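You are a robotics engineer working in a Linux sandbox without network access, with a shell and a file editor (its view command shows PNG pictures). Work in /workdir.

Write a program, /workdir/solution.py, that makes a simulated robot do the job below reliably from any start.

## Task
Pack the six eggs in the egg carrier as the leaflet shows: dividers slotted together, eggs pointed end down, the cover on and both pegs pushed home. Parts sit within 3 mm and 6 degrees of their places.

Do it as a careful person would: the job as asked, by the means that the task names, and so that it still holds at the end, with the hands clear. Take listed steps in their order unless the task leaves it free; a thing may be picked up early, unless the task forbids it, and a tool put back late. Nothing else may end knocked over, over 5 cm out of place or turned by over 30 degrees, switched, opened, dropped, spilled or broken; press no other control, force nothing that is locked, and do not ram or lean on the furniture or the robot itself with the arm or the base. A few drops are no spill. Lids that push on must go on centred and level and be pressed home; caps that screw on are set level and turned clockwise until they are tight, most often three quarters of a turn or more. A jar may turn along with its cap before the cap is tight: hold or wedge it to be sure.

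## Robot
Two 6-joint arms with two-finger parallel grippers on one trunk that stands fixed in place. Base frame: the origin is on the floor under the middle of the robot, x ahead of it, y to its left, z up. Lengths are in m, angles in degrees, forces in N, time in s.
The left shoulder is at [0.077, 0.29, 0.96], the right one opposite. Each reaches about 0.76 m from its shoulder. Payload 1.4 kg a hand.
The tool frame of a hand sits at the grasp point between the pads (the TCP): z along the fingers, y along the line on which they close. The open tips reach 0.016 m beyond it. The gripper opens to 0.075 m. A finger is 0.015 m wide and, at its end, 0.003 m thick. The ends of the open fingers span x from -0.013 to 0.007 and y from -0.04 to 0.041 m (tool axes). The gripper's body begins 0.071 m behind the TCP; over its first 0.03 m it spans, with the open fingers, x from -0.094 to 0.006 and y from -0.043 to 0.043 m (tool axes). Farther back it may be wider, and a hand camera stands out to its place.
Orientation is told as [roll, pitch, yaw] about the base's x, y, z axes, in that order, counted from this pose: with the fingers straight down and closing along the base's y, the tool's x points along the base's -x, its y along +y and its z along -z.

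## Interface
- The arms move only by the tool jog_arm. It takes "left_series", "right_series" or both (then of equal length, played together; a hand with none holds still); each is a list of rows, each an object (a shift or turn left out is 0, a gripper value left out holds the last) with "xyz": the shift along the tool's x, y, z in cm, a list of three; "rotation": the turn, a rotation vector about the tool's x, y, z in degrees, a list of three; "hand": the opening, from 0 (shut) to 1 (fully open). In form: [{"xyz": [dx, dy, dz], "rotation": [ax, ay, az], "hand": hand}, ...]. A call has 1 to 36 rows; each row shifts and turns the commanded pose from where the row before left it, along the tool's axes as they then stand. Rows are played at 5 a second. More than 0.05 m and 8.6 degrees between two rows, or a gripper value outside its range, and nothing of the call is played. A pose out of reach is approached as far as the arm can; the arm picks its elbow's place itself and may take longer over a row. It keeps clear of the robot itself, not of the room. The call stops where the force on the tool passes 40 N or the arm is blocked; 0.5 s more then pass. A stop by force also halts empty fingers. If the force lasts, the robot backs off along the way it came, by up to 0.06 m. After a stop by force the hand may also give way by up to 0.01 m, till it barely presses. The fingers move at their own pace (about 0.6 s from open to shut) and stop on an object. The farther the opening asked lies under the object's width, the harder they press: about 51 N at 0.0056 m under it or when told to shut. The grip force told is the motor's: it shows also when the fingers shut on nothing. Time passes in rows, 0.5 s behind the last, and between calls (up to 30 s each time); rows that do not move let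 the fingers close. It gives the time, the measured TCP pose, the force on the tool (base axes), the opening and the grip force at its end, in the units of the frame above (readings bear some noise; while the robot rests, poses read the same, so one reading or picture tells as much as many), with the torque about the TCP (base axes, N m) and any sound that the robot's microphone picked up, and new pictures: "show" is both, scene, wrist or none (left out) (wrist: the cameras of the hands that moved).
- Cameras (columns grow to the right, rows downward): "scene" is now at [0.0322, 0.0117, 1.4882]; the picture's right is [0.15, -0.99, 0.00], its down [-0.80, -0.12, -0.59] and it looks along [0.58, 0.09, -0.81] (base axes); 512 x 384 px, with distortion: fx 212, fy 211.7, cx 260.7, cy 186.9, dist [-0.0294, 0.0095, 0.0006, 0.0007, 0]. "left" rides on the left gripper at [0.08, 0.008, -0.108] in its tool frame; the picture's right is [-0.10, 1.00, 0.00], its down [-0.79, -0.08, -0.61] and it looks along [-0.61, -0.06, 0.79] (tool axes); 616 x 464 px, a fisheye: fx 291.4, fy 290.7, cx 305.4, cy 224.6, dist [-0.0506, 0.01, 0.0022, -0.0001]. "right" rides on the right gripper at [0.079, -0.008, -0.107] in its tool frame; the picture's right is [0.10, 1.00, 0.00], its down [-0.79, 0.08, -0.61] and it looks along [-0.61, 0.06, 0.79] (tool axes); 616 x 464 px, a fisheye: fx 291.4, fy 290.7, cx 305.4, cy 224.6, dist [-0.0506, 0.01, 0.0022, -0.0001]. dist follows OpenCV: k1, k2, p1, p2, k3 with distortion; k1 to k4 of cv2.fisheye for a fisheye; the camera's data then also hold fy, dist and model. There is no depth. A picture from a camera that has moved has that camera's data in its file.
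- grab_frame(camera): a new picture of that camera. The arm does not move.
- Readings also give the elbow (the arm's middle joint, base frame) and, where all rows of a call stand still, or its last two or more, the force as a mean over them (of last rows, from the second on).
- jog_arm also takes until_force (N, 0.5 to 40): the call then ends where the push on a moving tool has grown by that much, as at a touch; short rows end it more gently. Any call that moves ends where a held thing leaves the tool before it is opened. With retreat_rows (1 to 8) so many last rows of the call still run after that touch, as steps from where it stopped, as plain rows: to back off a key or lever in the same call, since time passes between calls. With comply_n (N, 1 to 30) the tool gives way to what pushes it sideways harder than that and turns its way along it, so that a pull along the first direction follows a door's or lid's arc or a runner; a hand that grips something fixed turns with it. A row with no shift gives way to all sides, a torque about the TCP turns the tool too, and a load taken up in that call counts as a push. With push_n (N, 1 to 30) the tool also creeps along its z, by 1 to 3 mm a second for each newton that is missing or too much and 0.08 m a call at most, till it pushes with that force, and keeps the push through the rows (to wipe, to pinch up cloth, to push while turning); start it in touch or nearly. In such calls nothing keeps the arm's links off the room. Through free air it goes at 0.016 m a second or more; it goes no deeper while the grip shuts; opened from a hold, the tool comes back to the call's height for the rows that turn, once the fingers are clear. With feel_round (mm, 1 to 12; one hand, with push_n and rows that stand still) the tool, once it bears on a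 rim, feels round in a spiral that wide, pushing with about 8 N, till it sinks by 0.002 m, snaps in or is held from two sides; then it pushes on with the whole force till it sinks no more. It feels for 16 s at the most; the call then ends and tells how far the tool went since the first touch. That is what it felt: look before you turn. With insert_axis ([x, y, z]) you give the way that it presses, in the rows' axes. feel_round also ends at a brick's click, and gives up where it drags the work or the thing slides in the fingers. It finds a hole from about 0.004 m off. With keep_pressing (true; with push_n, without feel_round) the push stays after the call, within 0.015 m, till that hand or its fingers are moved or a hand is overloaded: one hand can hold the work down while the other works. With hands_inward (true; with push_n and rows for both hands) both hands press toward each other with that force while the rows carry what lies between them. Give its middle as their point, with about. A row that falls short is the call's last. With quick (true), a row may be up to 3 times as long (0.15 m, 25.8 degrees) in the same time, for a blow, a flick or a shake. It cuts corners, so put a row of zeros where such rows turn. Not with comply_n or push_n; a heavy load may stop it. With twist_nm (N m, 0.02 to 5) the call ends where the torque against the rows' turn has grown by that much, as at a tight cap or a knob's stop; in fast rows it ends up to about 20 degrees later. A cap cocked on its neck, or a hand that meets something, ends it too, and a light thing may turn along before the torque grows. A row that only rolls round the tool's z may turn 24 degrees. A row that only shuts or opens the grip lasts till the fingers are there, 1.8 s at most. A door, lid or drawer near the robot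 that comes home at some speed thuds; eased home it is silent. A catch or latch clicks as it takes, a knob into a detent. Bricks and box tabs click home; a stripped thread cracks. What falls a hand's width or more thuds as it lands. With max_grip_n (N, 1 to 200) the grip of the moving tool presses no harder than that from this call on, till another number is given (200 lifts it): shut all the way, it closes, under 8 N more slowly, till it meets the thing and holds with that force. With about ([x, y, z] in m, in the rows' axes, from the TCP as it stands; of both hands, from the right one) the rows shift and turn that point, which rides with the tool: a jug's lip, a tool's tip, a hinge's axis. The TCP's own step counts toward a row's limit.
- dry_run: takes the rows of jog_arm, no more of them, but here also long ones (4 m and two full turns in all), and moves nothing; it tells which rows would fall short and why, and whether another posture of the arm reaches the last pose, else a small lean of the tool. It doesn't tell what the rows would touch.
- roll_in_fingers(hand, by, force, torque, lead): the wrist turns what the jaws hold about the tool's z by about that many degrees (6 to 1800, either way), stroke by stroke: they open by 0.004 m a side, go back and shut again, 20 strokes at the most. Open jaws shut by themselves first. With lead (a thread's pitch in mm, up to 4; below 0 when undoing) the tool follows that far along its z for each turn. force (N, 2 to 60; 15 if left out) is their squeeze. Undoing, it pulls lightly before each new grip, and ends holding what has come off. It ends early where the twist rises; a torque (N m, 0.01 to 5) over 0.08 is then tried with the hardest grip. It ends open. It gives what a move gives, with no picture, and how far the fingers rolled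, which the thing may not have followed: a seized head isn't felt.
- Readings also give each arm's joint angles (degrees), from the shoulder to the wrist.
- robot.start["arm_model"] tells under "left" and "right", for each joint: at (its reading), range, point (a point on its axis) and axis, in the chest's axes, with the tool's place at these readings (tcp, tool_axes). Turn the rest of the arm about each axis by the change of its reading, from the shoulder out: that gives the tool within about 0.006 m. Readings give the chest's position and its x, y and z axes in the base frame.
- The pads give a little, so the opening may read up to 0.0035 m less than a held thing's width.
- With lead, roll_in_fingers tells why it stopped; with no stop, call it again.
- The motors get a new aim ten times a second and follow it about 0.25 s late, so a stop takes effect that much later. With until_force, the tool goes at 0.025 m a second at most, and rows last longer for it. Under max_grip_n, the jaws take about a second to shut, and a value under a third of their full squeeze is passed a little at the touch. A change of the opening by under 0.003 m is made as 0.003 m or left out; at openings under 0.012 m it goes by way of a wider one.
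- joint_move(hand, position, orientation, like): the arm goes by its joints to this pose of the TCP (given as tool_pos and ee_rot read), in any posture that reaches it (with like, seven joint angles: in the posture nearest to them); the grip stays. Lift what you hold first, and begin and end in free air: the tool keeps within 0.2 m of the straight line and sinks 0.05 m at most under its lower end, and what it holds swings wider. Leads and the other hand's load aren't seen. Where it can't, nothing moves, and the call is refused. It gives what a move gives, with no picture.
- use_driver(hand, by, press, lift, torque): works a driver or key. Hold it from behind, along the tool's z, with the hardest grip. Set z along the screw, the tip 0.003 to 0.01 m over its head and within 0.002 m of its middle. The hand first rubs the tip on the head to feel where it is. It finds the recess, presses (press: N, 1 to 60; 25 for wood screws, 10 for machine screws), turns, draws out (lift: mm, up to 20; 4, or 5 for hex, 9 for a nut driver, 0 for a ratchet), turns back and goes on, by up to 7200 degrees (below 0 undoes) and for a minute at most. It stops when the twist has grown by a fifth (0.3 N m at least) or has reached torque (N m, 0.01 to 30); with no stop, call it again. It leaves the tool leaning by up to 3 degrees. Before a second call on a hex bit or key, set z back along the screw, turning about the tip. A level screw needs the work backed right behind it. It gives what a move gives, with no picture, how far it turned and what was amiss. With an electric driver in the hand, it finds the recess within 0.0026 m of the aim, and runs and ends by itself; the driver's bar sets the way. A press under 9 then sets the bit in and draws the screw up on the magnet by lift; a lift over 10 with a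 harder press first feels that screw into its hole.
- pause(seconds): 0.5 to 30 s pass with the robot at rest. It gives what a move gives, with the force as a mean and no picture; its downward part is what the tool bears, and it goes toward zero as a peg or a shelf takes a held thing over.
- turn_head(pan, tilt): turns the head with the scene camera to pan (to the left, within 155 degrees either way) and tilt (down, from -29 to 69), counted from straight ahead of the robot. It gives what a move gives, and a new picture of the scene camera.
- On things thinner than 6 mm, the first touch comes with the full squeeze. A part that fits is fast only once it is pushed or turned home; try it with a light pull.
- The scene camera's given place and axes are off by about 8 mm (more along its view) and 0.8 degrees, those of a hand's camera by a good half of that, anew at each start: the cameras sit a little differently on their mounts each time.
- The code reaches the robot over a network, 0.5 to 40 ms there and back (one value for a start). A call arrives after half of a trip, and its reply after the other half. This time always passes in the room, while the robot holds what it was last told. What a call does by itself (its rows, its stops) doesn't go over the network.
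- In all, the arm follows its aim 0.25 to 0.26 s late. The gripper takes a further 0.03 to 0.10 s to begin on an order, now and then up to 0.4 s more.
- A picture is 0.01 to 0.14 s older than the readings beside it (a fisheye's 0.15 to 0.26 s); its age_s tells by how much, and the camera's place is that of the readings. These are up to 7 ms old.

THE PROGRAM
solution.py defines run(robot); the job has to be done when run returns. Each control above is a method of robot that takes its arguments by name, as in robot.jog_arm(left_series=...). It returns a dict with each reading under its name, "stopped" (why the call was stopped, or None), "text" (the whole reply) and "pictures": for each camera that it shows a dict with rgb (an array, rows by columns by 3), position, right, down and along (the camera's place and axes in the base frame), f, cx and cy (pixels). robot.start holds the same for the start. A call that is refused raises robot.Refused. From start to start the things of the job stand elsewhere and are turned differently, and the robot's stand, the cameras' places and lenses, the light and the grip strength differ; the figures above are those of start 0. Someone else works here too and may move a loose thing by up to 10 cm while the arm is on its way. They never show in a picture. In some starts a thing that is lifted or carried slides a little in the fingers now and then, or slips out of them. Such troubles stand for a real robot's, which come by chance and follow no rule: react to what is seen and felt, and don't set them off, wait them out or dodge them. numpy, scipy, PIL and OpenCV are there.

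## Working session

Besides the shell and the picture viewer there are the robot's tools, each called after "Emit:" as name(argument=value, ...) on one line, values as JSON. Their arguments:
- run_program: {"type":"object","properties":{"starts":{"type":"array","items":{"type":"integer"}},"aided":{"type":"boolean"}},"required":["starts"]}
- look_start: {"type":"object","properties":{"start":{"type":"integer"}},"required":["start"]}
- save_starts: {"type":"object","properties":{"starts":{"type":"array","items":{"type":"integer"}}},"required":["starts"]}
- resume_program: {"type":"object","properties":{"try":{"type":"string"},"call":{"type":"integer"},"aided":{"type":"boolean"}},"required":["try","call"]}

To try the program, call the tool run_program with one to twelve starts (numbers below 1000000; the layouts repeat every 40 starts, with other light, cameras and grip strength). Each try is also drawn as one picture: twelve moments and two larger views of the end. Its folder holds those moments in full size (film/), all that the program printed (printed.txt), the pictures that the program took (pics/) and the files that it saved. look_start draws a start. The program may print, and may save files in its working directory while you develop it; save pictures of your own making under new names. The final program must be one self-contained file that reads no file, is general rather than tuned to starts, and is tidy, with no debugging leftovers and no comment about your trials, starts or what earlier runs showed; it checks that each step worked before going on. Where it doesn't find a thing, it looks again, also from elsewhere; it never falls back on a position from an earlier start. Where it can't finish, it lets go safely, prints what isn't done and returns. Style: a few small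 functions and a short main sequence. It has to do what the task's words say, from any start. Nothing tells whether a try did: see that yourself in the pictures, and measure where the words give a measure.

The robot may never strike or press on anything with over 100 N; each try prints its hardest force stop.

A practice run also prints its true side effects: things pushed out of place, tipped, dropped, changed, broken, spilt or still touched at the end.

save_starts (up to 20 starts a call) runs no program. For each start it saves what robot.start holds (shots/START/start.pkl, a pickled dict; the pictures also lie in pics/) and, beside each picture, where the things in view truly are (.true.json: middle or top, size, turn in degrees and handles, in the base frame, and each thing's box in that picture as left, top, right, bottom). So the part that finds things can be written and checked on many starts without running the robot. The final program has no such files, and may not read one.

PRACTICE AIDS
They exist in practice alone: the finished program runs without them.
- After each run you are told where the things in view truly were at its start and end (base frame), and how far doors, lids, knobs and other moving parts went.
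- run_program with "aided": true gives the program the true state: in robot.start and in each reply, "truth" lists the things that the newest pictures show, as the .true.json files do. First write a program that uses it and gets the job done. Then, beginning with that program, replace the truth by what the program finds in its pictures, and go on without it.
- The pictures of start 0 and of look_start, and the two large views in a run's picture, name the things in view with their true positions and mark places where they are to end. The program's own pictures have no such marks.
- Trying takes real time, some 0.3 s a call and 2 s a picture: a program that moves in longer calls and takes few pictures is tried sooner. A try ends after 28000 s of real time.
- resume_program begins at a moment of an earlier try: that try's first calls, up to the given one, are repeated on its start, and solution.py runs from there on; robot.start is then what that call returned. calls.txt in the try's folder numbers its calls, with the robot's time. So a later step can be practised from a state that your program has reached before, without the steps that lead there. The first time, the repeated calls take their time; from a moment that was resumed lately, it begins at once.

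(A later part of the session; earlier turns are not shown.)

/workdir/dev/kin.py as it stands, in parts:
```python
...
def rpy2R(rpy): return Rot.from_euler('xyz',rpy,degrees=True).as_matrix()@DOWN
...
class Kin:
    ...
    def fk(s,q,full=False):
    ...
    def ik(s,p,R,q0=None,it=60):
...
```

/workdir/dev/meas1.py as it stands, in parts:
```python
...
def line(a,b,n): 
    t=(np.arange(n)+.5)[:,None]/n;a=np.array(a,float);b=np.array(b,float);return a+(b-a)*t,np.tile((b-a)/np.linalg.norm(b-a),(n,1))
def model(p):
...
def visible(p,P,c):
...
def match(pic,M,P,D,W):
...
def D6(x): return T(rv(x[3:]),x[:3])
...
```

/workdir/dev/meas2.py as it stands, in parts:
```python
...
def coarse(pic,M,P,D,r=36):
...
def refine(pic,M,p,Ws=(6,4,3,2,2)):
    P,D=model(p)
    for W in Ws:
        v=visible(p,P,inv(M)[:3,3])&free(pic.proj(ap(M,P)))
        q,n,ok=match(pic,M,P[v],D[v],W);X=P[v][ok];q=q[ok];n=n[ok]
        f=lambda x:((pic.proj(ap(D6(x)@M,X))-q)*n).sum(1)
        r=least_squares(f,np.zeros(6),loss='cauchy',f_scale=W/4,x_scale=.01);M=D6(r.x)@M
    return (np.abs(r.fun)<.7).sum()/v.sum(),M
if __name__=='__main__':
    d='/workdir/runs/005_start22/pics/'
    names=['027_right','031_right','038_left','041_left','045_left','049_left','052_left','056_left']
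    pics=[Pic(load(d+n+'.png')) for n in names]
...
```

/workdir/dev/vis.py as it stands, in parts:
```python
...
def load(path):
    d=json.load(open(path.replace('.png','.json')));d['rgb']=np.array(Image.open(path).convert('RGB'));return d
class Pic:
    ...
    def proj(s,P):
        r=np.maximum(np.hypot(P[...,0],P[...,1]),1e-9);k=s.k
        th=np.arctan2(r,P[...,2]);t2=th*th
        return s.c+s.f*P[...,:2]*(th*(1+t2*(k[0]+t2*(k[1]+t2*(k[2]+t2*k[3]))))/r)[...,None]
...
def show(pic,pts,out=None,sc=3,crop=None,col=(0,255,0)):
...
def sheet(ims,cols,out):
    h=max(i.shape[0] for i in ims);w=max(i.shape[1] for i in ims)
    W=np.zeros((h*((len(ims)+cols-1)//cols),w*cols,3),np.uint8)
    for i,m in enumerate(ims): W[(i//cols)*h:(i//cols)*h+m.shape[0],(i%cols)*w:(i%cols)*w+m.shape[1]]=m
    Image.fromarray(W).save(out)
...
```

View /workdir/pics/m.png

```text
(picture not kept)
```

```bash
cd /workdir; ls runs/006_start27; cd dev; cat > an1.py <<'E'
from meas2 import *
from kin import Kin,rpy2R
st,LOG=pickle.load(open('/workdir/runs/006_start27/log.pkl','rb'))
for side in('left','right'):
    k=Kin(st,side)
    for j in range(6):
        rows=[]
        for tag,s,p,R,d in LOG:
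            if s==side and tag=='j%d'%j:
                qm=np.delete(d[side+'_joint angles'],2);qc,e=k.ik(p,R,qm)
                qp,e=k.ik(np.array(d[side+'_tool_pos']),rpy2R(d[side+'_ee_rot']),qm)
                rows.append(np.r_[qc,qm,qp])
        rows=np.array(rows);q0=rows[0,j]
        print(side,j,'cmd ',' '.join('%5.2f'%v for v in rows[:,j]-q0))
        print(side,j,'meas',' '.join('%5.2f'%v for v in rows[:,6+j]-q0))
    E=[]
    for tag,s,p,R,d in LOG:
        if s==side and tag in('view','dir'):
            qm=np.delete(d[side+'_joint angles'],2);qc,e=k.ik(p,R,qm);pf,Rf=k.fk(qm)
            print(tag,(qm-qc).round(2),(1000*(pf-d[side+'_tool_pos'])).round(1),d[side+'_force'],d[side+'_ft_torque'])
E
python3 an1.py
```

```text
calls.txt
film
film.png
log.pkl
pics
printed.txt
solution.py
left 0 cmd   0.00  0.25  0.50  0.75  1.00  1.25  1.50  1.25  1.00  0.75  0.50  0.25  0.00 -0.25 -0.50 -0.75 -1.00 -1.25 -1.50 -0.00
left 0 meas  0.11  0.31  0.41  0.61  0.91  1.01  1.21  1.21  1.01  0.91  0.61  0.41  0.01 -0.09 -0.39 -0.69 -0.89 -1.19 -1.29 -0.09
left 1 cmd   0.00  0.25  0.50  0.75  1.00  1.25  1.50  1.25  1.00  0.75  0.50  0.25 -0.00 -0.25 -0.50 -0.75 -1.00 -1.25 -1.50 -0.00
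left 1 meas  0.13  0.03  0.03  0.33  0.33  0.83  0.83  0.83  0.93  0.83  0.83  0.83  0.03  0.03  0.03 -0.17 -0.17 -1.17 -1.17 -0.57
left 2 cmd   0.00  0.25  0.50  0.75  1.00  1.25  1.50  1.25  1.00  0.75  0.50  0.25  0.00 -0.25 -0.50 -0.75 -1.00 -1.25 -1.50  0.00
left 2 meas  0.27  0.27  0.87  1.07  1.17  1.17  1.27  1.17  0.77  0.77  0.37  0.37  0.07  0.07 -0.33 -0.33 -0.63 -1.13 -1.13  0.27
left 3 cmd   0.00  0.25  0.50  0.75  1.00  1.26  1.50  1.26  1.00  0.75  0.50  0.25  0.00 -0.24 -0.50 -0.75 -1.00 -1.24 -1.50  0.00
left 3 meas -0.33 -0.33  0.17  0.37  0.37  1.27  1.17  1.27  0.77  0.47  0.57  0.37  0.27 -0.13 -0.23 -0.73 -0.73 -1.13 -1.23  0.07
left 4 cmd   0.00  0.25  0.50  0.75  1.00  1.25  1.50  1.25  1.00  0.75  0.50  0.25  0.00 -0.25 -0.50 -0.75 -1.00 -1.25 -1.50  0.00
left 4 meas -0.00 -0.00  0.30  0.60  0.80  1.00  1.10  1.10  1.10  0.80  0.90  0.40  0.40 -0.00 -0.00 -0.40 -0.90 -0.80 -1.30 -0.10
left 5 cmd   0.00  0.25  0.50  0.75  1.00  1.25  1.50  1.25  1.00  0.75  0.50  0.25  0.00 -0.25 -0.50 -0.75 -1.00 -1.25 -1.50  0.00
left 5 meas -0.23 -0.23 -0.03  0.07  0.47  0.77  0.77  0.67  0.67  0.77  0.47  0.47  0.27 -0.13 -0.33 -0.63 -0.93 -1.13 -1.33 -0.43
view [-0.2   0.16 -0.79  0.55  0.25  0.34] [0.2 0.3 0. ] [0.9, -0.6, 1.2] [0.02, -0.02, 0.03]
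view [-0.25  0.12 -0.32  0.33 -0.33 -0.34] [0.3 0.4 0.2] [1.2, -0.8, 0.9] [-0.04, 0.02, -0.02]
view [ 0.12 -0.01 -0.05 -0.18  0.34 -0.27] [ 0.4 -0.3  0.3] [-1.4, 0.9, -0.6] [0.02, -0.03, 0.0]
view [-0.1  -0.32  0.44 -0.54 -0.29  0.15] [-0.3 -0.2  0.1] [-0.9, 1.1, -0.1] [-0.05, 0.02, -0.01]
view [-0.46  0.16  0.07 -0.22 -0.4  -0.81] [ 0.3 -0.1  0.3] [0.4, -1.1, 0.4] [0.0, 0.03, -0.03]
view [-0.26 -0.41  0.59 -0.51 -0.24  0.08] [0.4 0.2 0.1] [0.4, 2.2, -0.5] [-0.02, 0.01, 0.05]
view [-0.04 -0.22 -0.3   0.2   0.09 -0.56] [ 0.5 -0.4  0.4] [0.9, -0.7, 0.8] [0.01, 0.0, -0.01]
view [-0.1   0.42 -0.26  0.2   0.14 -0.13] [0.4 0.  0.4] [1.5, -1.4, 0.6] [0.03, -0.01, 0.0]
view [-0.04  0.11  0.16 -0.11 -0.22 -0.03] [0.1 0.2 0.2] [0.4, -2.1, -0.6] [0.01, 0.03, 0.02]
view [ 0.4  -0.37  0.68 -0.52  0.42 -0.03] [ 0.2 -0.4  0.1] [-2.1, 1.5, -0.9] [-0.03, -0.03, -0.02]
view [ 0.21  0.52 -0.26 -0.13 -0.14  0.1 ] [-0.2 -0.2 -0.1] [1.5, -0.9, -0.1] [-0.01, 0.0, -0.01]
view [-0.11 -0.5   0.19 -0.07 -0.21  0.18] [-0.5  0.2  0.2] [0.1, -0.1, 0.4] [0.02, 0.01, 0.06]
view [-0.27  0.19  0.24 -0.23 -0.43  0.03] [0.1 0.1 0.1] [0.3, -0.9, 0.1] [0.01, 0.03, 0.01]
view [-0.26  0.1  -0.13  0.27 -0.08 -0.47] [ 0.  -0.4 -0. ] [0.6, -1.4, 0.0] [0.04, -0.01, 0.02]
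dir [-0.09  0.43  0.07 -0.23 -0.1  -0.43] [-0.  -0.   0.1] [0.8, -0.7, -0.3] [0.04, 0.02, -0.08]
dir [-0.19 -0.47  0.77 -0.73  0.1  -0.43] [-0.  -0.5  0.5] [-1.2, 0.7, -0.6] [-0.03, 0.0, 0.04]
dir [-0.39 -0.57  0.77 -0.63 -0.   -0.73] [-0.3 -0.3  0.4] [0.6, 1.2, 0.4] [-0.02, -0.01, 0.0]
dir [ 0.21  0.33 -0.13  0.27  0.1  -0.03] [-0.2 -0.2 -0.2] [0.7, -1.9, 0.2] [0.03, 0.01, 0.02]
dir [ 0.01 -0.57  0.07 -0.03  0.1  -0.23] [-0.  -0.2 -0.1] [-0.4, -0.9, 1.3] [-0.01, 0.0, -0.01]
dir [ 0.11  0.13  0.77 -0.43  0.1  -0.23] [-0.2 -0.2  0.4] [0.0, -0.1, -0.6] [-0.04, 0.01, -0.01]
right 0 cmd   0.00  0.25  0.50  0.75  1.00  1.25  1.50  1.25  1.00  0.75  0.50  0.25  0.00 -0.25 -0.50 -0.75 -1.00 -1.25 -1.50  0.00
right 0 meas -0.10 -0.00  0.20  0.50  0.90  1.10  1.40  1.30  1.10  1.00  0.70  0.40  0.10 -0.10 -0.30 -0.50 -0.80 -0.90 -1.30 -0.10
right 1 cmd   0.00  0.25  0.50  0.75  1.00  1.25  1.50  1.25  1.00  0.75  0.50  0.25  0.00 -0.25 -0.50 -0.75 -1.00 -1.25 -1.50 -0.00
right 1 meas  0.33  0.33  0.33  0.73  0.83  1.23  1.23  1.33  1.23  1.13  1.13  0.83  0.83  0.73  0.43  0.13 -0.27 -0.47 -0.87 -0.47
right 2 cmd   0.00  0.25  0.50  0.75  1.00  1.25  1.50  1.25  1.00  0.75  0.50  0.25 -0.00 -0.25 -0.50 -0.75 -1.00 -1.25 -1.50 -0.00
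right 2 meas -0.27 -0.17  0.23  0.53  0.63  1.23  1.13  0.83  0.63  0.53  0.23  0.23  0.13 -0.17 -0.87 -0.97 -1.17 -1.37 -1.47 -0.57
right 3 cmd   0.00  0.25  0.50  0.75  1.00  1.25  1.50  1.25  1.00  0.75  0.50  0.25  0.00 -0.25 -0.50 -0.75 -1.00 -1.25 -1.50  0.00
right 3 meas  0.53  0.53  1.03  1.03  1.63  1.63  2.13  1.83  1.83  1.13  1.33  0.63  0.63  0.63  0.03  0.03  0.03 -0.77 -0.77  0.03
right 4 cmd   0.00  0.25  0.50  0.75  1.00  1.25  1.50  1.25  1.00  0.75  0.50  0.25  0.00 -0.25 -0.50 -0.75 -1.00 -1.25 -1.50 -0.00
right 4 meas  0.09  0.09  0.29  0.49  0.89  0.89  1.39  1.39  1.09  1.09  0.59  0.59  0.09  0.19 -0.31 -0.31 -0.71 -0.71 -1.21 -0.21
right 5 cmd   0.00  0.25  0.50  0.75  1.00  1.25  1.50  1.25  1.00  0.75  0.50  0.25  0.00 -0.25 -0.50 -0.75 -1.00 -1.25 -1.50 -0.00
right 5 meas  0.13  0.13  0.43  0.63  0.73  1.13  1.33  1.43  1.33  0.93  0.83  0.63  0.33  0.03 -0.27 -0.57 -0.57 -0.97 -1.27 -0.27
view [ 0.14 -0.27  0.19 -0.39 -0.19  0.05] [0.2 0.2 0.6] [-0.1, -1.5, 0.5] [0.02, -0.05, 0.04]
view [ 0.1   0.63 -0.54  0.38  0.08 -0.12] [0.3 0.2 0.5] [0.1, 0.8, 0.3] [-0.02, 0.0, -0.03]
view [-0.01 -0.26  0.31 -0.16  0.03 -0.23] [-0.1 -0.  -0.2] [-1.5, -1.4, -0.5] [0.03, 0.01, 0.0]
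view [ 0.08 -0.33  0.31 -0.2   0.11 -0.16] [ 0.5 -0.2  0.3] [-1.6, -1.2, 0.4] [-0.03, -0.02, 0.0]
view [ 0.09  0.38 -0.31  0.3  -0.06 -0.2 ] [ 0.3 -0.2  0.3] [1.4, 2.4, -0.6] [-0.02, 0.03, -0.03]
view [ 0.12  0.41 -0.33  0.47  0.2  -0.1 ] [-0.1 -0.1  0. ] [-3.2, -2.8, -0.4] [0.0, -0.08, -0.04]
view [-0.05 -0.6   0.75 -0.18  0.11 -0.32] [-0.1 -0.  -0.3] [-1.7, -2.3, 0.3] [0.06, -0.01, 0.01]
view [ 0.42  0.82 -0.73  0.46  0.49 -0.06] [-0.3  0.1  0. ] [1.2, 1.4, -0.3] [-0.03, 0.02, 0.06]
view [-0.16  0.86 -0.69  0.34 -0.02  0.2 ] [ 0.1 -0.1 -0.1] [1.5, 1.5, 0.1] [-0.01, 0.02, 0.0]
view [-0.16 -0.41  0.06  0.34 -0.24 -0.24] [0.3 0.2 0.5] [-0.7, -1.1, 1.4] [0.0, -0.01, 0.02]
view [ 0.08  0.    0.3  -0.09  0.44  0.28] [0.  0.4 0.2] [-0.3, -1.3, -1.1] [-0.03, -0.04, -0.03]
view [-0.2   0.37 -0.36  0.42 -0.53  0.13] [-0.1 -0.1  0. ] [1.0, 0.2, -0.3] [-0.07, 0.04, 0.0]
view [ 0.16 -0.11 -0.37  0.28  0.29 -0.18] [0.4 0.1 0. ] [-0.7, 0.5, -0.3] [-0.05, 0.0, 0.0]
view [ 0.14  0.51 -0.46  0.48  0.07 -0.14] [-0.  -0.5 -0.5] [1.3, 1.4, -0.2] [-0.01, 0.02, 0.0]
dir [-0.1   0.43 -0.27  0.53  0.19 -0.17] [0.4 0.  0.5] [0.6, 1.3, -0.7] [0.0, 0.0, 0.0]
dir [ 0.3   0.03 -0.47  0.33  0.39  0.23] [-0.1  0.  -0.1] [-1.3, -1.3, -0.4] [0.0, -0.03, -0.02]
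dir [ 0.3   1.03 -0.97  0.63  0.49  0.13] [ 0.4  0.2 -0. ] [1.0, 2.3, 0.3] [-0.01, 0.03, 0.01]
dir [-0.1  -0.27  0.13 -0.07  0.39 -0.17] [ 0.5 -0.1 -0. ] [-0.4, -2.3, -0.4] [-0.07, 0.02, 0.03]
dir [-0.1   0.13 -0.77  0.43  0.39 -0.07] [ 0.2 -0.4  0. ] [3.4, 4.3, 1.2] [-0.02, 0.03, -0.01]
dir [-0.1   0.73 -0.07  0.03  0.39 -0.17] [0.2 0.2 0.4] [-0.6, -0.6, -0.5] [-0.04, 0.0, 0.02]
```

```bash
cd /workdir/dev; cat > an2.py <<'E'
from meas2 import *
from kin import Kin,rpy2R
import os
st,LOG=pickle.load(open('/workdir/runs/006_start27/log.pkl','rb'))
p=dict(ox=.103,oy=.07,H=.044,ix=.093,iy=.062,F=.020,hr=.017,px=.062,py=.031,pw=.014,pt=.102,pc=.096,ptw=.009,hw=.007,h0=.0775,h1=.0885,HB=.006,pi=.093,po=.103)
O=T(Rz(-11),(0.309,.025,.74));P,D=model(p)
if not os.path.exists('o27.pkl'):
    obs=[]
    for tag,s,pc,R,d in LOG:
        if tag in('view','dir'):
            pic=Pic(d['pictures'][s]);pic.L=cv2.GaussianBlur(pic.rgb.astype(np.float32),(0,0),.7)/pic.rgb[:200,150:450].mean()
            M=inv(pic.T)@O;v=visible(p,P,inv(M)[:3,3])
            sc,M=max((refine(pic,m,p) for _,m in coarse(pic,M,P[v],D[v])[:4]),key=lambda a:a[0])
            obs.append((tag,s,sc,M,pic.T,{k:v for k,v in d.items() if k!='pictures'}))
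    pickle.dump(obs,open('o27.pkl','wb'))
obs=pickle.load(open('o27.pkl','rb'))
def lg(M):return np.r_[M[:3,3],Rot.from_matrix(M[:3,:3]).as_rotvec()]
for side in('left','right'):
    k=Kin(st,side);ob=[o for o in obs if o[1]==side];print([round(float(o[2]),2) for o in ob])
    def res(x,show=False):
        out=[]
        for tag,s,sc,M,Tc,d in ob:
            Tt=T(rpy2R(d[s+'_ee_rot']),d[s+'_tool_pos']);X=inv(Tt)@Tc
            q=np.delete(d[s+'_joint angles'],2);p0,R0,PP,A=k.fk(q,True)
            ms=[(PP[2]+PP[1])/2,PP[2],(PP[2]+PP[3])/2,PP[3],PP[4],PP[5]+R0[:,2]*.04];mm=[.6,.5,.6,.4,.4,.8];lk=[1,1,2,2,3,5]
            tau=np.array([sum(np.cross(c-PP[j],[0,0,-9.8*m])@A[j] for c,m,l in zip(ms,mm,lk) if l>=j) for j in range(6)])
            dq=x[:6]+x[12:18]*tau*SAG
            p1,R1=k.fk(q+np.degrees(dq));Tt=T(R1,p1)@inv(T(R0,p0))@Tt
            C=Tt@D6(x[6:12])@X
            Ot=T(Rz(np.degrees(x[20])),O[:3,3]+[x[18],x[19],0])@T(O[:3,:3])
            Ct=Ot@inv(M);Tv=Ct@inv(X)@inv(D6(x[6:12]))
            e=np.r_[Tv[:3,3]-Tt[:3,3],Rot.from_matrix(Tv[:3,:3]@Tt[:3,:3].T).as_rotvec()]
            if show:print(tag,(e[:3]*1000).round(1),np.degrees(e[3:]).round(2),'tcp true-read',((Tv[:3,3]-d[s+'_tool_pos'])*1000).round(1),tau.round(1))
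            out.append(e/np.r_[[.001]*3,[.004]*3])
        return np.r_[np.concatenate(out),x[:6]/.05,x[6:9]/.004,x[9:12]/.008,x[12:18]/.01,x[18:20]/.0005,x[20]/.005]
    for SAG in(0,1):
        r=least_squares(res,np.zeros(21),x_scale=.01);x=r.x
        print(side,'cost',r.cost,'dq',np.degrees(x[:6]).round(2),'mount',(x[6:9]*1000).round(1),np.degrees(x[9:12]).round(2),'sag deg/Nm',np.degrees(x[12:18]).round(2))
    res(x,True)
    tag,s,sc,M,Tc,d=ob[0];print(inv(T(rpy2R(d[s+'_ee_rot']),d[s+'_tool_pos']))@Tc)
E
python3 an2.py
```

```text
Traceback (most recent call last):
  File "/workdir/dev/an2.py", line 13, in <module>
    sc,M=max((refine(pic,m,p) for _,m in coarse(pic,M,P[v],D[v])[:4]),key=lambda a:a[0])
                                         ~~~~~~^^^^^^^^^^^^^^^^^
  File "/workdir/dev/meas2.py", line 16, in coarse
    S=np.exp(-.5*(dts(pic)/2.5)**2);S=np.pad(S,((0,0),(r,r),(r,r)));res=[]
                  ~~~^^^^^
  File "/workdir/dev/meas2.py", line 6, in dts
    gx=cv2.Sobel(pic.L,cv2.CV_32F,1,0)/8;gy=cv2.Sobel(pic.L,cv2.CV_32F,0,1)/8
       ~~~~~~~~~^^^^^^^^^^^^^^^^^^^^^^
cv2.error: OpenCV(4.12.0) /io/opencv/modules/imgproc/src/filter.simd.hpp:3096: error: (-213:The function/feature is not implemented) Unsupported combination of buffer format (=22), and destination format (=21) in function 'getLinearColumnFilter'
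```

```bash
cd /workdir/dev; sed -i 's#/pic.rgb\[:200,150:450\].mean()#/float(pic.rgb[:200,150:450].mean())#' an2.py; python3 an2.py
```

```text
[0.91, 0.83, 0.82, 0.71, 0.83, 0.79, 0.81, 0.91, 0.88, 0.8, 0.78, 0.76, 0.74, 0.85, 0.85, 0.85, 0.84, 0.84, 0.85, 0.82]
left cost 29.29389971129493 dq [-0.5  -0.01  0.27  0.41 -0.2  -0.09] mount [ 4.4 -1.8 -3.2] [0.23 0.3  0.03] sag deg/Nm [-0.  0.  0. -0.  0. -0.]
left cost 25.496085314834442 dq [-0.47 -0.19  2.34  0.3  -0.21 -0.09] mount [ 4.4 -1.6 -2.1] [0.22 0.31 0.02] sag deg/Nm [ 0.    0.01 -0.45  0.83  0.39  0.  ]
view [1.3 0.7 1.1] [0.12 0.06 0.03] tcp true-read [-0.1  4.   1.2] [ 0.   5.8  5.1  0.5  0.2 -0. ]
view [-0.1  1.2 -0.6] [-0.27 -0.   -0.15] tcp true-read [-0.9  5.4 -0.8] [ 0.   5.6  5.3  0.7  0.  -0. ]
view [-0.6  0.2  0.4] [ 0.03 -0.2  -0.22] tcp true-read [-1.6  3.7  0.5] [0.  6.4 5.1 0.5 0.1 0. ]
view [ 0.3  0.5 -0.7] [-0.34 -0.25  0.27] tcp true-read [ 0.4  4.5 -0.6] [ 0.   9.1  4.9  0.3  0.  -0. ]
view [-0.9  0.8  0.4] [-0.06 -0.09 -0.12] tcp true-read [-1.2  4.3  0.5] [ 0.   6.5  5.   0.4  0.  -0. ]
view [ 0.3 -0.4 -0.8] [ 0.1  -0.19  0.33] tcp true-read [ 0.2  3.2 -0.6] [ 0.   8.1  4.9  0.2 -0.  -0. ]
view [-0.2 -0.5  0.8] [-0.09 -0.03 -0.01] tcp true-read [-0.6  3.   0.9] [ 0.   8.5  4.8  0.2 -0.   0. ]
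view [-0.  -1.   0.8] [ 0.11 -0.03 -0.21] tcp true-read [-1.3  2.5  1. ] [0.  6.5 5.1 0.5 0.2 0. ]
view [ 0.3  0.6 -0.8] [0.06 0.13 0.08] tcp true-read [ 1.   4.8 -1.6] [ 0.   6.   4.8  0.3 -0.2 -0. ]
view [ 0.4 -0.9 -0.5] [-0.03 -0.08 -0.03] tcp true-read [ 0.3  2.8 -0.5] [ 0.   8.   4.8  0.2 -0.  -0. ]
view [ 0.7  0.1 -0.4] [-0.08  0.04  0.14] tcp true-read [ 0.2  4.  -0.5] [ 0.   6.9  4.9  0.3 -0.  -0. ]
view [ 0.3  0.4 -0.4] [0.03 0.16 0.07] tcp true-read [ 0.5  4.7 -1. ] [ 0.   7.2  4.8  0.3 -0.1 -0. ]
view [-0.3  0.4 -0.4] [0.09 0.03 0.14] tcp true-read [-0.1  4.7 -1.2] [ 0.   6.2  4.8  0.3 -0.2  0. ]
view [-0.6 -0.7  0.4] [ 0.15 -0.11 -0.13] tcp true-read [-1.8  3.5 -0.5] [ 0.   4.9  5.   0.6  0.2 -0. ]
dir [ 0.4  0.6 -0.2] [-0.01  0.06  0.11] tcp true-read [-0.   4.8 -0.3] [ 0.   7.8  4.9  0.4 -0.  -0. ]
dir [-0.7 -0.6  0.4] [ 0.09  0.01 -0.06] tcp true-read [-1.2  3.6  0.3] [ 0.   7.7  4.9  0.4 -0.  -0. ]
dir [ 0.7 -0.5  1. ] [0.54 0.1  0.1 ] tcp true-read [0.2 3.7 0.9] [ 0.   7.7  4.9  0.4 -0.  -0. ]
dir [-0.6 -0.4 -0.1] [ 0.06  0.01 -0.12] tcp true-read [-1.   3.7 -0.1] [ 0.   7.8  4.9  0.4 -0.  -0. ]
dir [-0.5 -0.4  0.2] [-0.01  0.04 -0.12] tcp true-read [-1.   3.8  0.2] [ 0.   7.7  4.9  0.4 -0.  -0. ]
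dir [ 0.1 -0.  -0.4] [ 0.09 -0.01  0.05] tcp true-read [-0.4  4.1 -0.4] [ 0.   7.7  4.9  0.4 -0.  -0. ]
[[-0.0991 -0.7866 -0.6095  0.0794]
 [ 0.9951 -0.077  -0.0623  0.0086]
 [ 0.0021 -0.6126  0.7904 -0.1081]
 [ 0.      0.      0.      1.    ]]
[0.81, 0.82, 0.89, 0.78, 0.84, 0.79, 0.8, 0.82, 0.86, 0.81, 0.86, 0.88, 0.89, 0.83, 0.82, 0.82, 0.8, 0.82, 0.83, 0.81]
right cost 43.57309140694834 dq [ 1.26  0.4  -0.26 -0.19  3.73 -4.24] mount [-0.8  2.5 -4. ] [-0.65 -0.12 -0.13] sag deg/Nm [-0. -0.  0. -0.  0.  0.]
right cost 43.20098217903144 dq [ 1.26  0.49 -0.61 -0.2   3.72 -4.25] mount [-0.7  2.5 -3.9] [-0.65 -0.12 -0.13] sag deg/Nm [-0.   -0.01  0.06  0.09 -0.21 -0.  ]
view [1.1 0.9 0.5] [-0.3   0.05 -0.24] tcp true-read [ 5.6 -1.9 -1.8] [ 0.   9.4  4.9  0.2  0.  -0. ]
view [-1.4  1.   0.3] [ 0.02 -0.14 -0.01] tcp true-read [ 5.2 -0.3 -1. ] [ 0.   7.8  5.   0.4  0.1 -0. ]
view [ 0.2 -0.4 -1.1] [ 0.15 -0.23 -0.07] tcp true-read [ 4.5 -2.9 -1.2] [ 0.   8.1  5.1  0.4 -0.1 -0. ]
view [-0.5  1.7  1.1] [-0.28  0.    0.09] tcp true-read [ 2.3 -1.8 -1.9] [ 0.   9.2  4.9  0.2 -0.  -0. ]
view [-1.8  0.9 -0. ] [-0.21 -0.17  0.09] tcp true-read [ 0.1 -2.5 -3.4] [ 0.   7.6  5.   0.4 -0.   0. ]
view [-0.8 -0.2 -0.1] [ 0.1  -0.18  0.34] tcp true-read [ 5.4 -2.1 -2. ] [ 0.   6.7  5.1  0.7  0.1 -0. ]
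view [ 1.5 -0.1  0.3] [ 0.1  -0.06 -0.26] tcp true-read [ 5.1 -2.9 -1.8] [ 0.  10.1  4.9  0.2 -0.  -0. ]
view [-0.9  1.3  0.7] [-0.22 -0.15  0.04] tcp true-read [ 2.2 -2.6 -5. ] [0.  7.9 4.9 0.4 0.1 0. ]
view [-0.6  0.1  0.8] [-0.02 -0.28 -0.36] tcp true-read [ 5.9 -0.1 -0.5] [ 0.   7.5  5.   0.4  0.1 -0. ]
view [-0.3 -0.4  0.2] [-0.07 -0.06 -0.05] tcp true-read [ 1.3 -3.4 -2.1] [ 0.   7.7  4.9  0.4 -0.1  0. ]
view [ 1.2  0.2 -0.4] [-0.04 -0.01 -0.24] tcp true-read [7.3 1.4 0.2] [ 0.   8.8  5.   0.4  0.  -0. ]
view [ 0.6  0.2 -1.8] [-0.23  0.07 -0.19] tcp true-read [5.9 4.3 2.1] [ 0.   7.7  5.   0.3 -0.1 -0. ]
view [-1.  -0.2 -0.1] [-0.32  0.03  0.12] tcp true-read [5.4 0.6 1.2] [ 0.   8.8  4.8  0.3 -0.  -0. ]
view [-1.2 -0.3 -0. ] [ 0.09 -0.11  0.38] tcp true-read [ 4.1 -3.8 -3.2] [0.  5.2 5.2 0.8 0.1 0. ]
dir [ 1.6 -1.  -0.1] [ 0.06  0.19 -0.05] tcp true-read [ 6.8 -3.  -1. ] [ 0.   8.8  5.   0.4 -0.  -0. ]
dir [-0.1  0.1  0.1] [0.14 0.11 0.21] tcp true-read [ 5.1 -1.8 -0.8] [ 0.   8.8  5.   0.4 -0.  -0. ]
dir [-0.2  0.1 -0.2] [0.04 0.2  0.2 ] tcp true-read [ 5.  -1.8 -1.1] [ 0.   8.9  5.   0.4 -0.  -0. ]
dir [ 1.3 -0.7  0.1] [ 0.09  0.14 -0.07] tcp true-read [ 6.5 -2.7 -0.8] [ 0.   8.8  5.   0.4 -0.  -0. ]
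dir [ 1.7 -0.5  0.6] [ 0.15  0.08 -0.1 ] tcp true-read [ 6.8 -2.5 -0.3] [ 0.   8.8  5.   0.4 -0.  -0. ]
dir [ 0.4 -0.3 -0.3] [0.1  0.16 0.06] tcp true-read [ 5.6 -2.3 -1.2] [ 0.   8.9  5.   0.4 -0.  -0. ]
[[ 0.0964 -0.7874 -0.6088  0.0793]
 [ 0.9953  0.077   0.0579 -0.0074]
 [ 0.0013 -0.6116  0.7912 -0.1072]
 [ 0.      0.      0.      1.    ]]
```

```bash
cd /workdir
cd dev; cat > meas3.py <<'E'
from meas2 import *
import meas2
def Pic2(path):
    pic=Pic(load(path));pic.L=cv2.GaussianBlur(pic.rgb.astype(np.float32),(0,0),.7)/float(pic.rgb[:200,150:450].mean());return pic
def poly(pts,step=.004,closed=False):
    pts=list(pts)+([pts[0]] if closed else []);return [(a,b) for a,b in zip(pts,pts[1:])]
def rect(x0,x1,y0,y1,z): return poly([(x0,y0,z),(x1,y0,z),(x1,y1,z),(x0,y1,z)],closed=True)
def vis(B,P,c):
    B=np.array(B,float);lo=B.min(1)+2e-4;hi=B.max(1)-2e-4
    d=(c-P)[:,None]+1e-12;t0=(lo-P[:,None])/d;t1=(hi-P[:,None])/d
    a=np.minimum(t0,t1).max(2);b=np.maximum(t0,t1).min(2)
    return ~((a<b)&(b>0)).any(1)
def bundle(fn,p,fixed,pics,O,step=.003,rng=36,out='/workdir/pics/m.png',Ms=None,sc=1.4,crop=(0,0,616,260),cols=2,fr=free,pw=0):
    E,B=fn(type('g',(),p));ns=[max(2,int(np.linalg.norm(np.subtract(a,b))/step)) for a,b in E]
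    def mod(p):
        E,B=fn(type('g',(),p));L=[line(a,b,n) for (a,b),n in zip(E,ns)]
        return np.concatenate([l[0] for l in L]),np.concatenate([l[1] for l in L]),B
    def ref(pic,M):
        P,D,B=mod(p);M0=M
        for W in(6,4,3,2,2):
            v=vis(B,P,inv(M)[:3,3])&fr(pic.proj(ap(M,P)));q,n,ok=match(pic,M,P[v],D[v],W);X=P[v][ok];q=q[ok];n=n[ok]
            r=least_squares(lambda x:np.r_[((pic.proj(ap(M@D6(x),X))-q)*n).sum(1),x[3:]*50],np.zeros(6),loss='cauchy',f_scale=W/4,x_scale=.01);M=M@D6(r.x)
        return (np.abs(r.fun)<.7).sum()/max(1,v.sum()),M
    def init(pic):
        P,D,B=mod(p);M=inv(pic.T)@O;v=vis(B,P,inv(M)[:3,3])
        return max((ref(pic,m) for s,m in coarse(pic,M,P[v],D[v],rng)[:5]),key=lambda a:a[0])
    keys=[k for k in p if k not in fixed];p=dict(p)
    for rnd in range(2):
        r=[init(pic) for pic in pics];Ms=[a[1] for a in r];print([round(float(a[0]),2) for a in r])
        R0=[(inv(pic.T)@O)[:3,:3] for pic in pics]
        for W in(6,5,4,3,3,2,2):
            P,D,B=mod(p);obs=[]
            for pic,M in zip(pics,Ms):
                v=np.flatnonzero(vis(B,P,inv(M)[:3,3])&fr(pic.proj(ap(M,P))));q,n,ok=match(pic,M,P[v],D[v],W);obs.append((v[ok],q[ok],n[ok]))
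            def f(x):
                pp=dict(p);pp.update({k:p[k]+x[i] for i,k in enumerate(keys)});P=mod(pp)[0];y=x[len(keys):].reshape(-1,6)
                return np.concatenate([((pic.proj(ap(M@D6(yy),P[v]))-q)*n).sum(1) for pic,M,yy,(v,q,n) in zip(pics,Ms,y,obs)]+[x[:len(keys)]*100]+[pw*Rot.from_matrix(a.T@(M@D6(yy))[:3,:3]).as_rotvec()[:2].repeat(20) for a,M,yy in zip(R0,Ms,y)])
            r=least_squares(f,np.zeros(len(keys)+6*len(pics)),loss='cauchy',f_scale=W/4,x_scale=.01,max_nfev=12)
            p.update({k:p[k]+r.x[i] for i,k in enumerate(keys)});Ms=[M@D6(y) for y,M in zip(r.x[len(keys):].reshape(-1,6),Ms)]
        print({k:round(float(v)*1000,1) for k,v in p.items()},np.median(np.abs(r.fun)))
    P,D,B=mod(p);ims=[]
    for pic,M in zip(pics,Ms):
        v=vis(B,P,inv(M)[:3,3]);uv=pic.proj(ap(M,P[v]));cr=crop
        if crop is None: c=uv.mean(0);cr=(c[0]-70,max(0,c[1]-50),c[0]+70,c[1]+50)
        ims.append(show(pic,uv,sc=sc,crop=cr))
    sheet(ims,cols,out);return p,Ms
d5='/workdir/runs/005_start22/pics/';d4='/workdir/runs/004_start14/pics/'
def corrected(n):
    pic=Pic2(d5+n+'.png')
    w=np.radians([-1,-4.1,0.2] if 'left' in n else [-2.9,2.6,-.5]);tcp=pic.T[:3,3]+pic.T[:3,:3]@[0,0,.134]
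    pic.T=T(p=tcp)@T(rv(w))@T(p=-tcp)@pic.T;return pic
def cover(g):
    E=rect(-g.a,g.a,-g.b,g.b,g.t)+rect(-g.a,g.a,-g.b,g.b,g.u)+rect(-g.ha,g.ha,-g.hb,g.hb,g.ht)+rect(-g.ha,g.ha,-g.hb,g.hb,g.t)
    B=[((-g.a,-g.b,g.u),(g.a,g.b,g.t)),((-g.ha,-g.hb,g.u),(g.ha,g.hb,g.ht)),((-g.k,-g.b,0),(g.k,g.b,g.t))]
    for s in(1,-1):
        E+=rect(s*g.s0,s*g.s1,-g.sw,g.sw,g.t)+poly([(-g.k,s*g.b,g.u),(-g.k,s*g.b,g.z0),(g.k,s*g.b,g.z0),(g.k,s*g.b,g.u)])
    return E,B
def rack(g):
    E=[];B=[]
    for x,l in((-g.p,g.L),(0,g.S),(g.p,g.S)):
        B.append(((x-g.t,-l,g.z0),(x+g.t,l,g.z1)));B.append(((x-g.rt,-g.w,0),(x+g.rt,g.w,g.rz)))
        for s in(1,-1):
            E+=poly([(x+s*g.t,-g.w,g.z0),(x+s*g.t,-l,g.z0),(x+s*g.t,-l,g.z1),(x+s*g.t,l,g.z1),(x+s*g.t,l,g.z0),(x+s*g.t,g.w,g.z0)])
            E+=[((x+s*g.rt,-g.w,g.rz),(x+s*g.rt,g.w,g.rz)),((x+s*g.rt,-g.w,g.bz),(x+s*g.rt,g.w,g.bz))]
    E+=rect(-g.x0,g.x1,-g.bw,g.bw,g.bz);B.append(((-g.x0,-g.bw,0),(g.x1,g.bw,g.bz)))
    return E,B
if __name__=='__main__':
    bundle(cover,dict(a=.126,b=.07,t=.034,u=.027,ha=.045,hb=.008,ht=.056,s0=.092,s1=.104,sw=.015,k=.103,z0=0),['a','t'],[corrected(n) for n in['072_left','075_left','079_left','049_left','027_right','052_left']],T(Rz(80),(.293,.431,.74)),fr=lambda uv:(uv[:,1]>3)&(uv[:,1]<np.where(np.abs(uv[:,0]-305)>140,260,185))&(np.hypot(uv[:,0]-305,uv[:,1]-225)<295),crop=(0,0,616,300))
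    bundle(rack,dict(p=.05,L=.092,S=.061,t=.0015,z0=.008,z1=.0315,w=.04,rt=.005,rz=.015,bz=.008,x0=.07,x1=.07,bw=.04),['p','z1'],[corrected(n) for n in['060_left','064_left','068_left','079_left','075_left','056_left']],T(Rz(0),(.46,.44,.74)),out='/workdir/pics/m2.png',sc=1.6,crop=(50,0,590,220))
E
python3 meas3.py
```

```text
[0.89, 0.88, 0.68, 0.91, 0.94, 0.82]
{'a': 126.0, 'b': 70.1, 't': 34.0, 'u': 26.8, 'ha': 44.3, 'hb': 7.6, 'ht': 55.4, 's0': 91.7, 's1': 105.0, 'sw': 15.6, 'k': 101.8, 'z0': 34.0} 0.12538869789173687
[0.99, 0.92, 0.85, 0.89, 0.9, 0.88]
{'a': 126.0, 'b': 70.1, 't': 34.0, 'u': 26.8, 'ha': 44.3, 'hb': 7.6, 'ht': 55.4, 's0': 91.7, 's1': 105.0, 'sw': 15.6, 'k': 98.6, 'z0': 34.0} 0.12644128815215816
[0.65, 0.56, 0.5, 0.71, 0.7, 0.74]
{'p': 50.0, 'L': 90.6, 'S': 60.3, 't': 0.0, 'z0': 9.0, 'z1': 31.5, 'w': 30.5, 'rt': 3.8, 'rz': 15.8, 'bz': 8.0, 'x0': 69.9, 'x1': 23.3, 'bw': 43.9} 0.1452060873489854
[0.85, 0.7, 0.71, 0.86, 0.86, 0.95]
{'p': 50.0, 'L': 90.9, 'S': 60.5, 't': 0.0, 'z0': 8.8, 'z1': 31.5, 'w': 28.8, 'rt': 5.5, 'rz': 17.0, 'bz': 8.9, 'x0': 70.6, 'x1': 21.2, 'bw': 43.7} 0.12049930158485161
```

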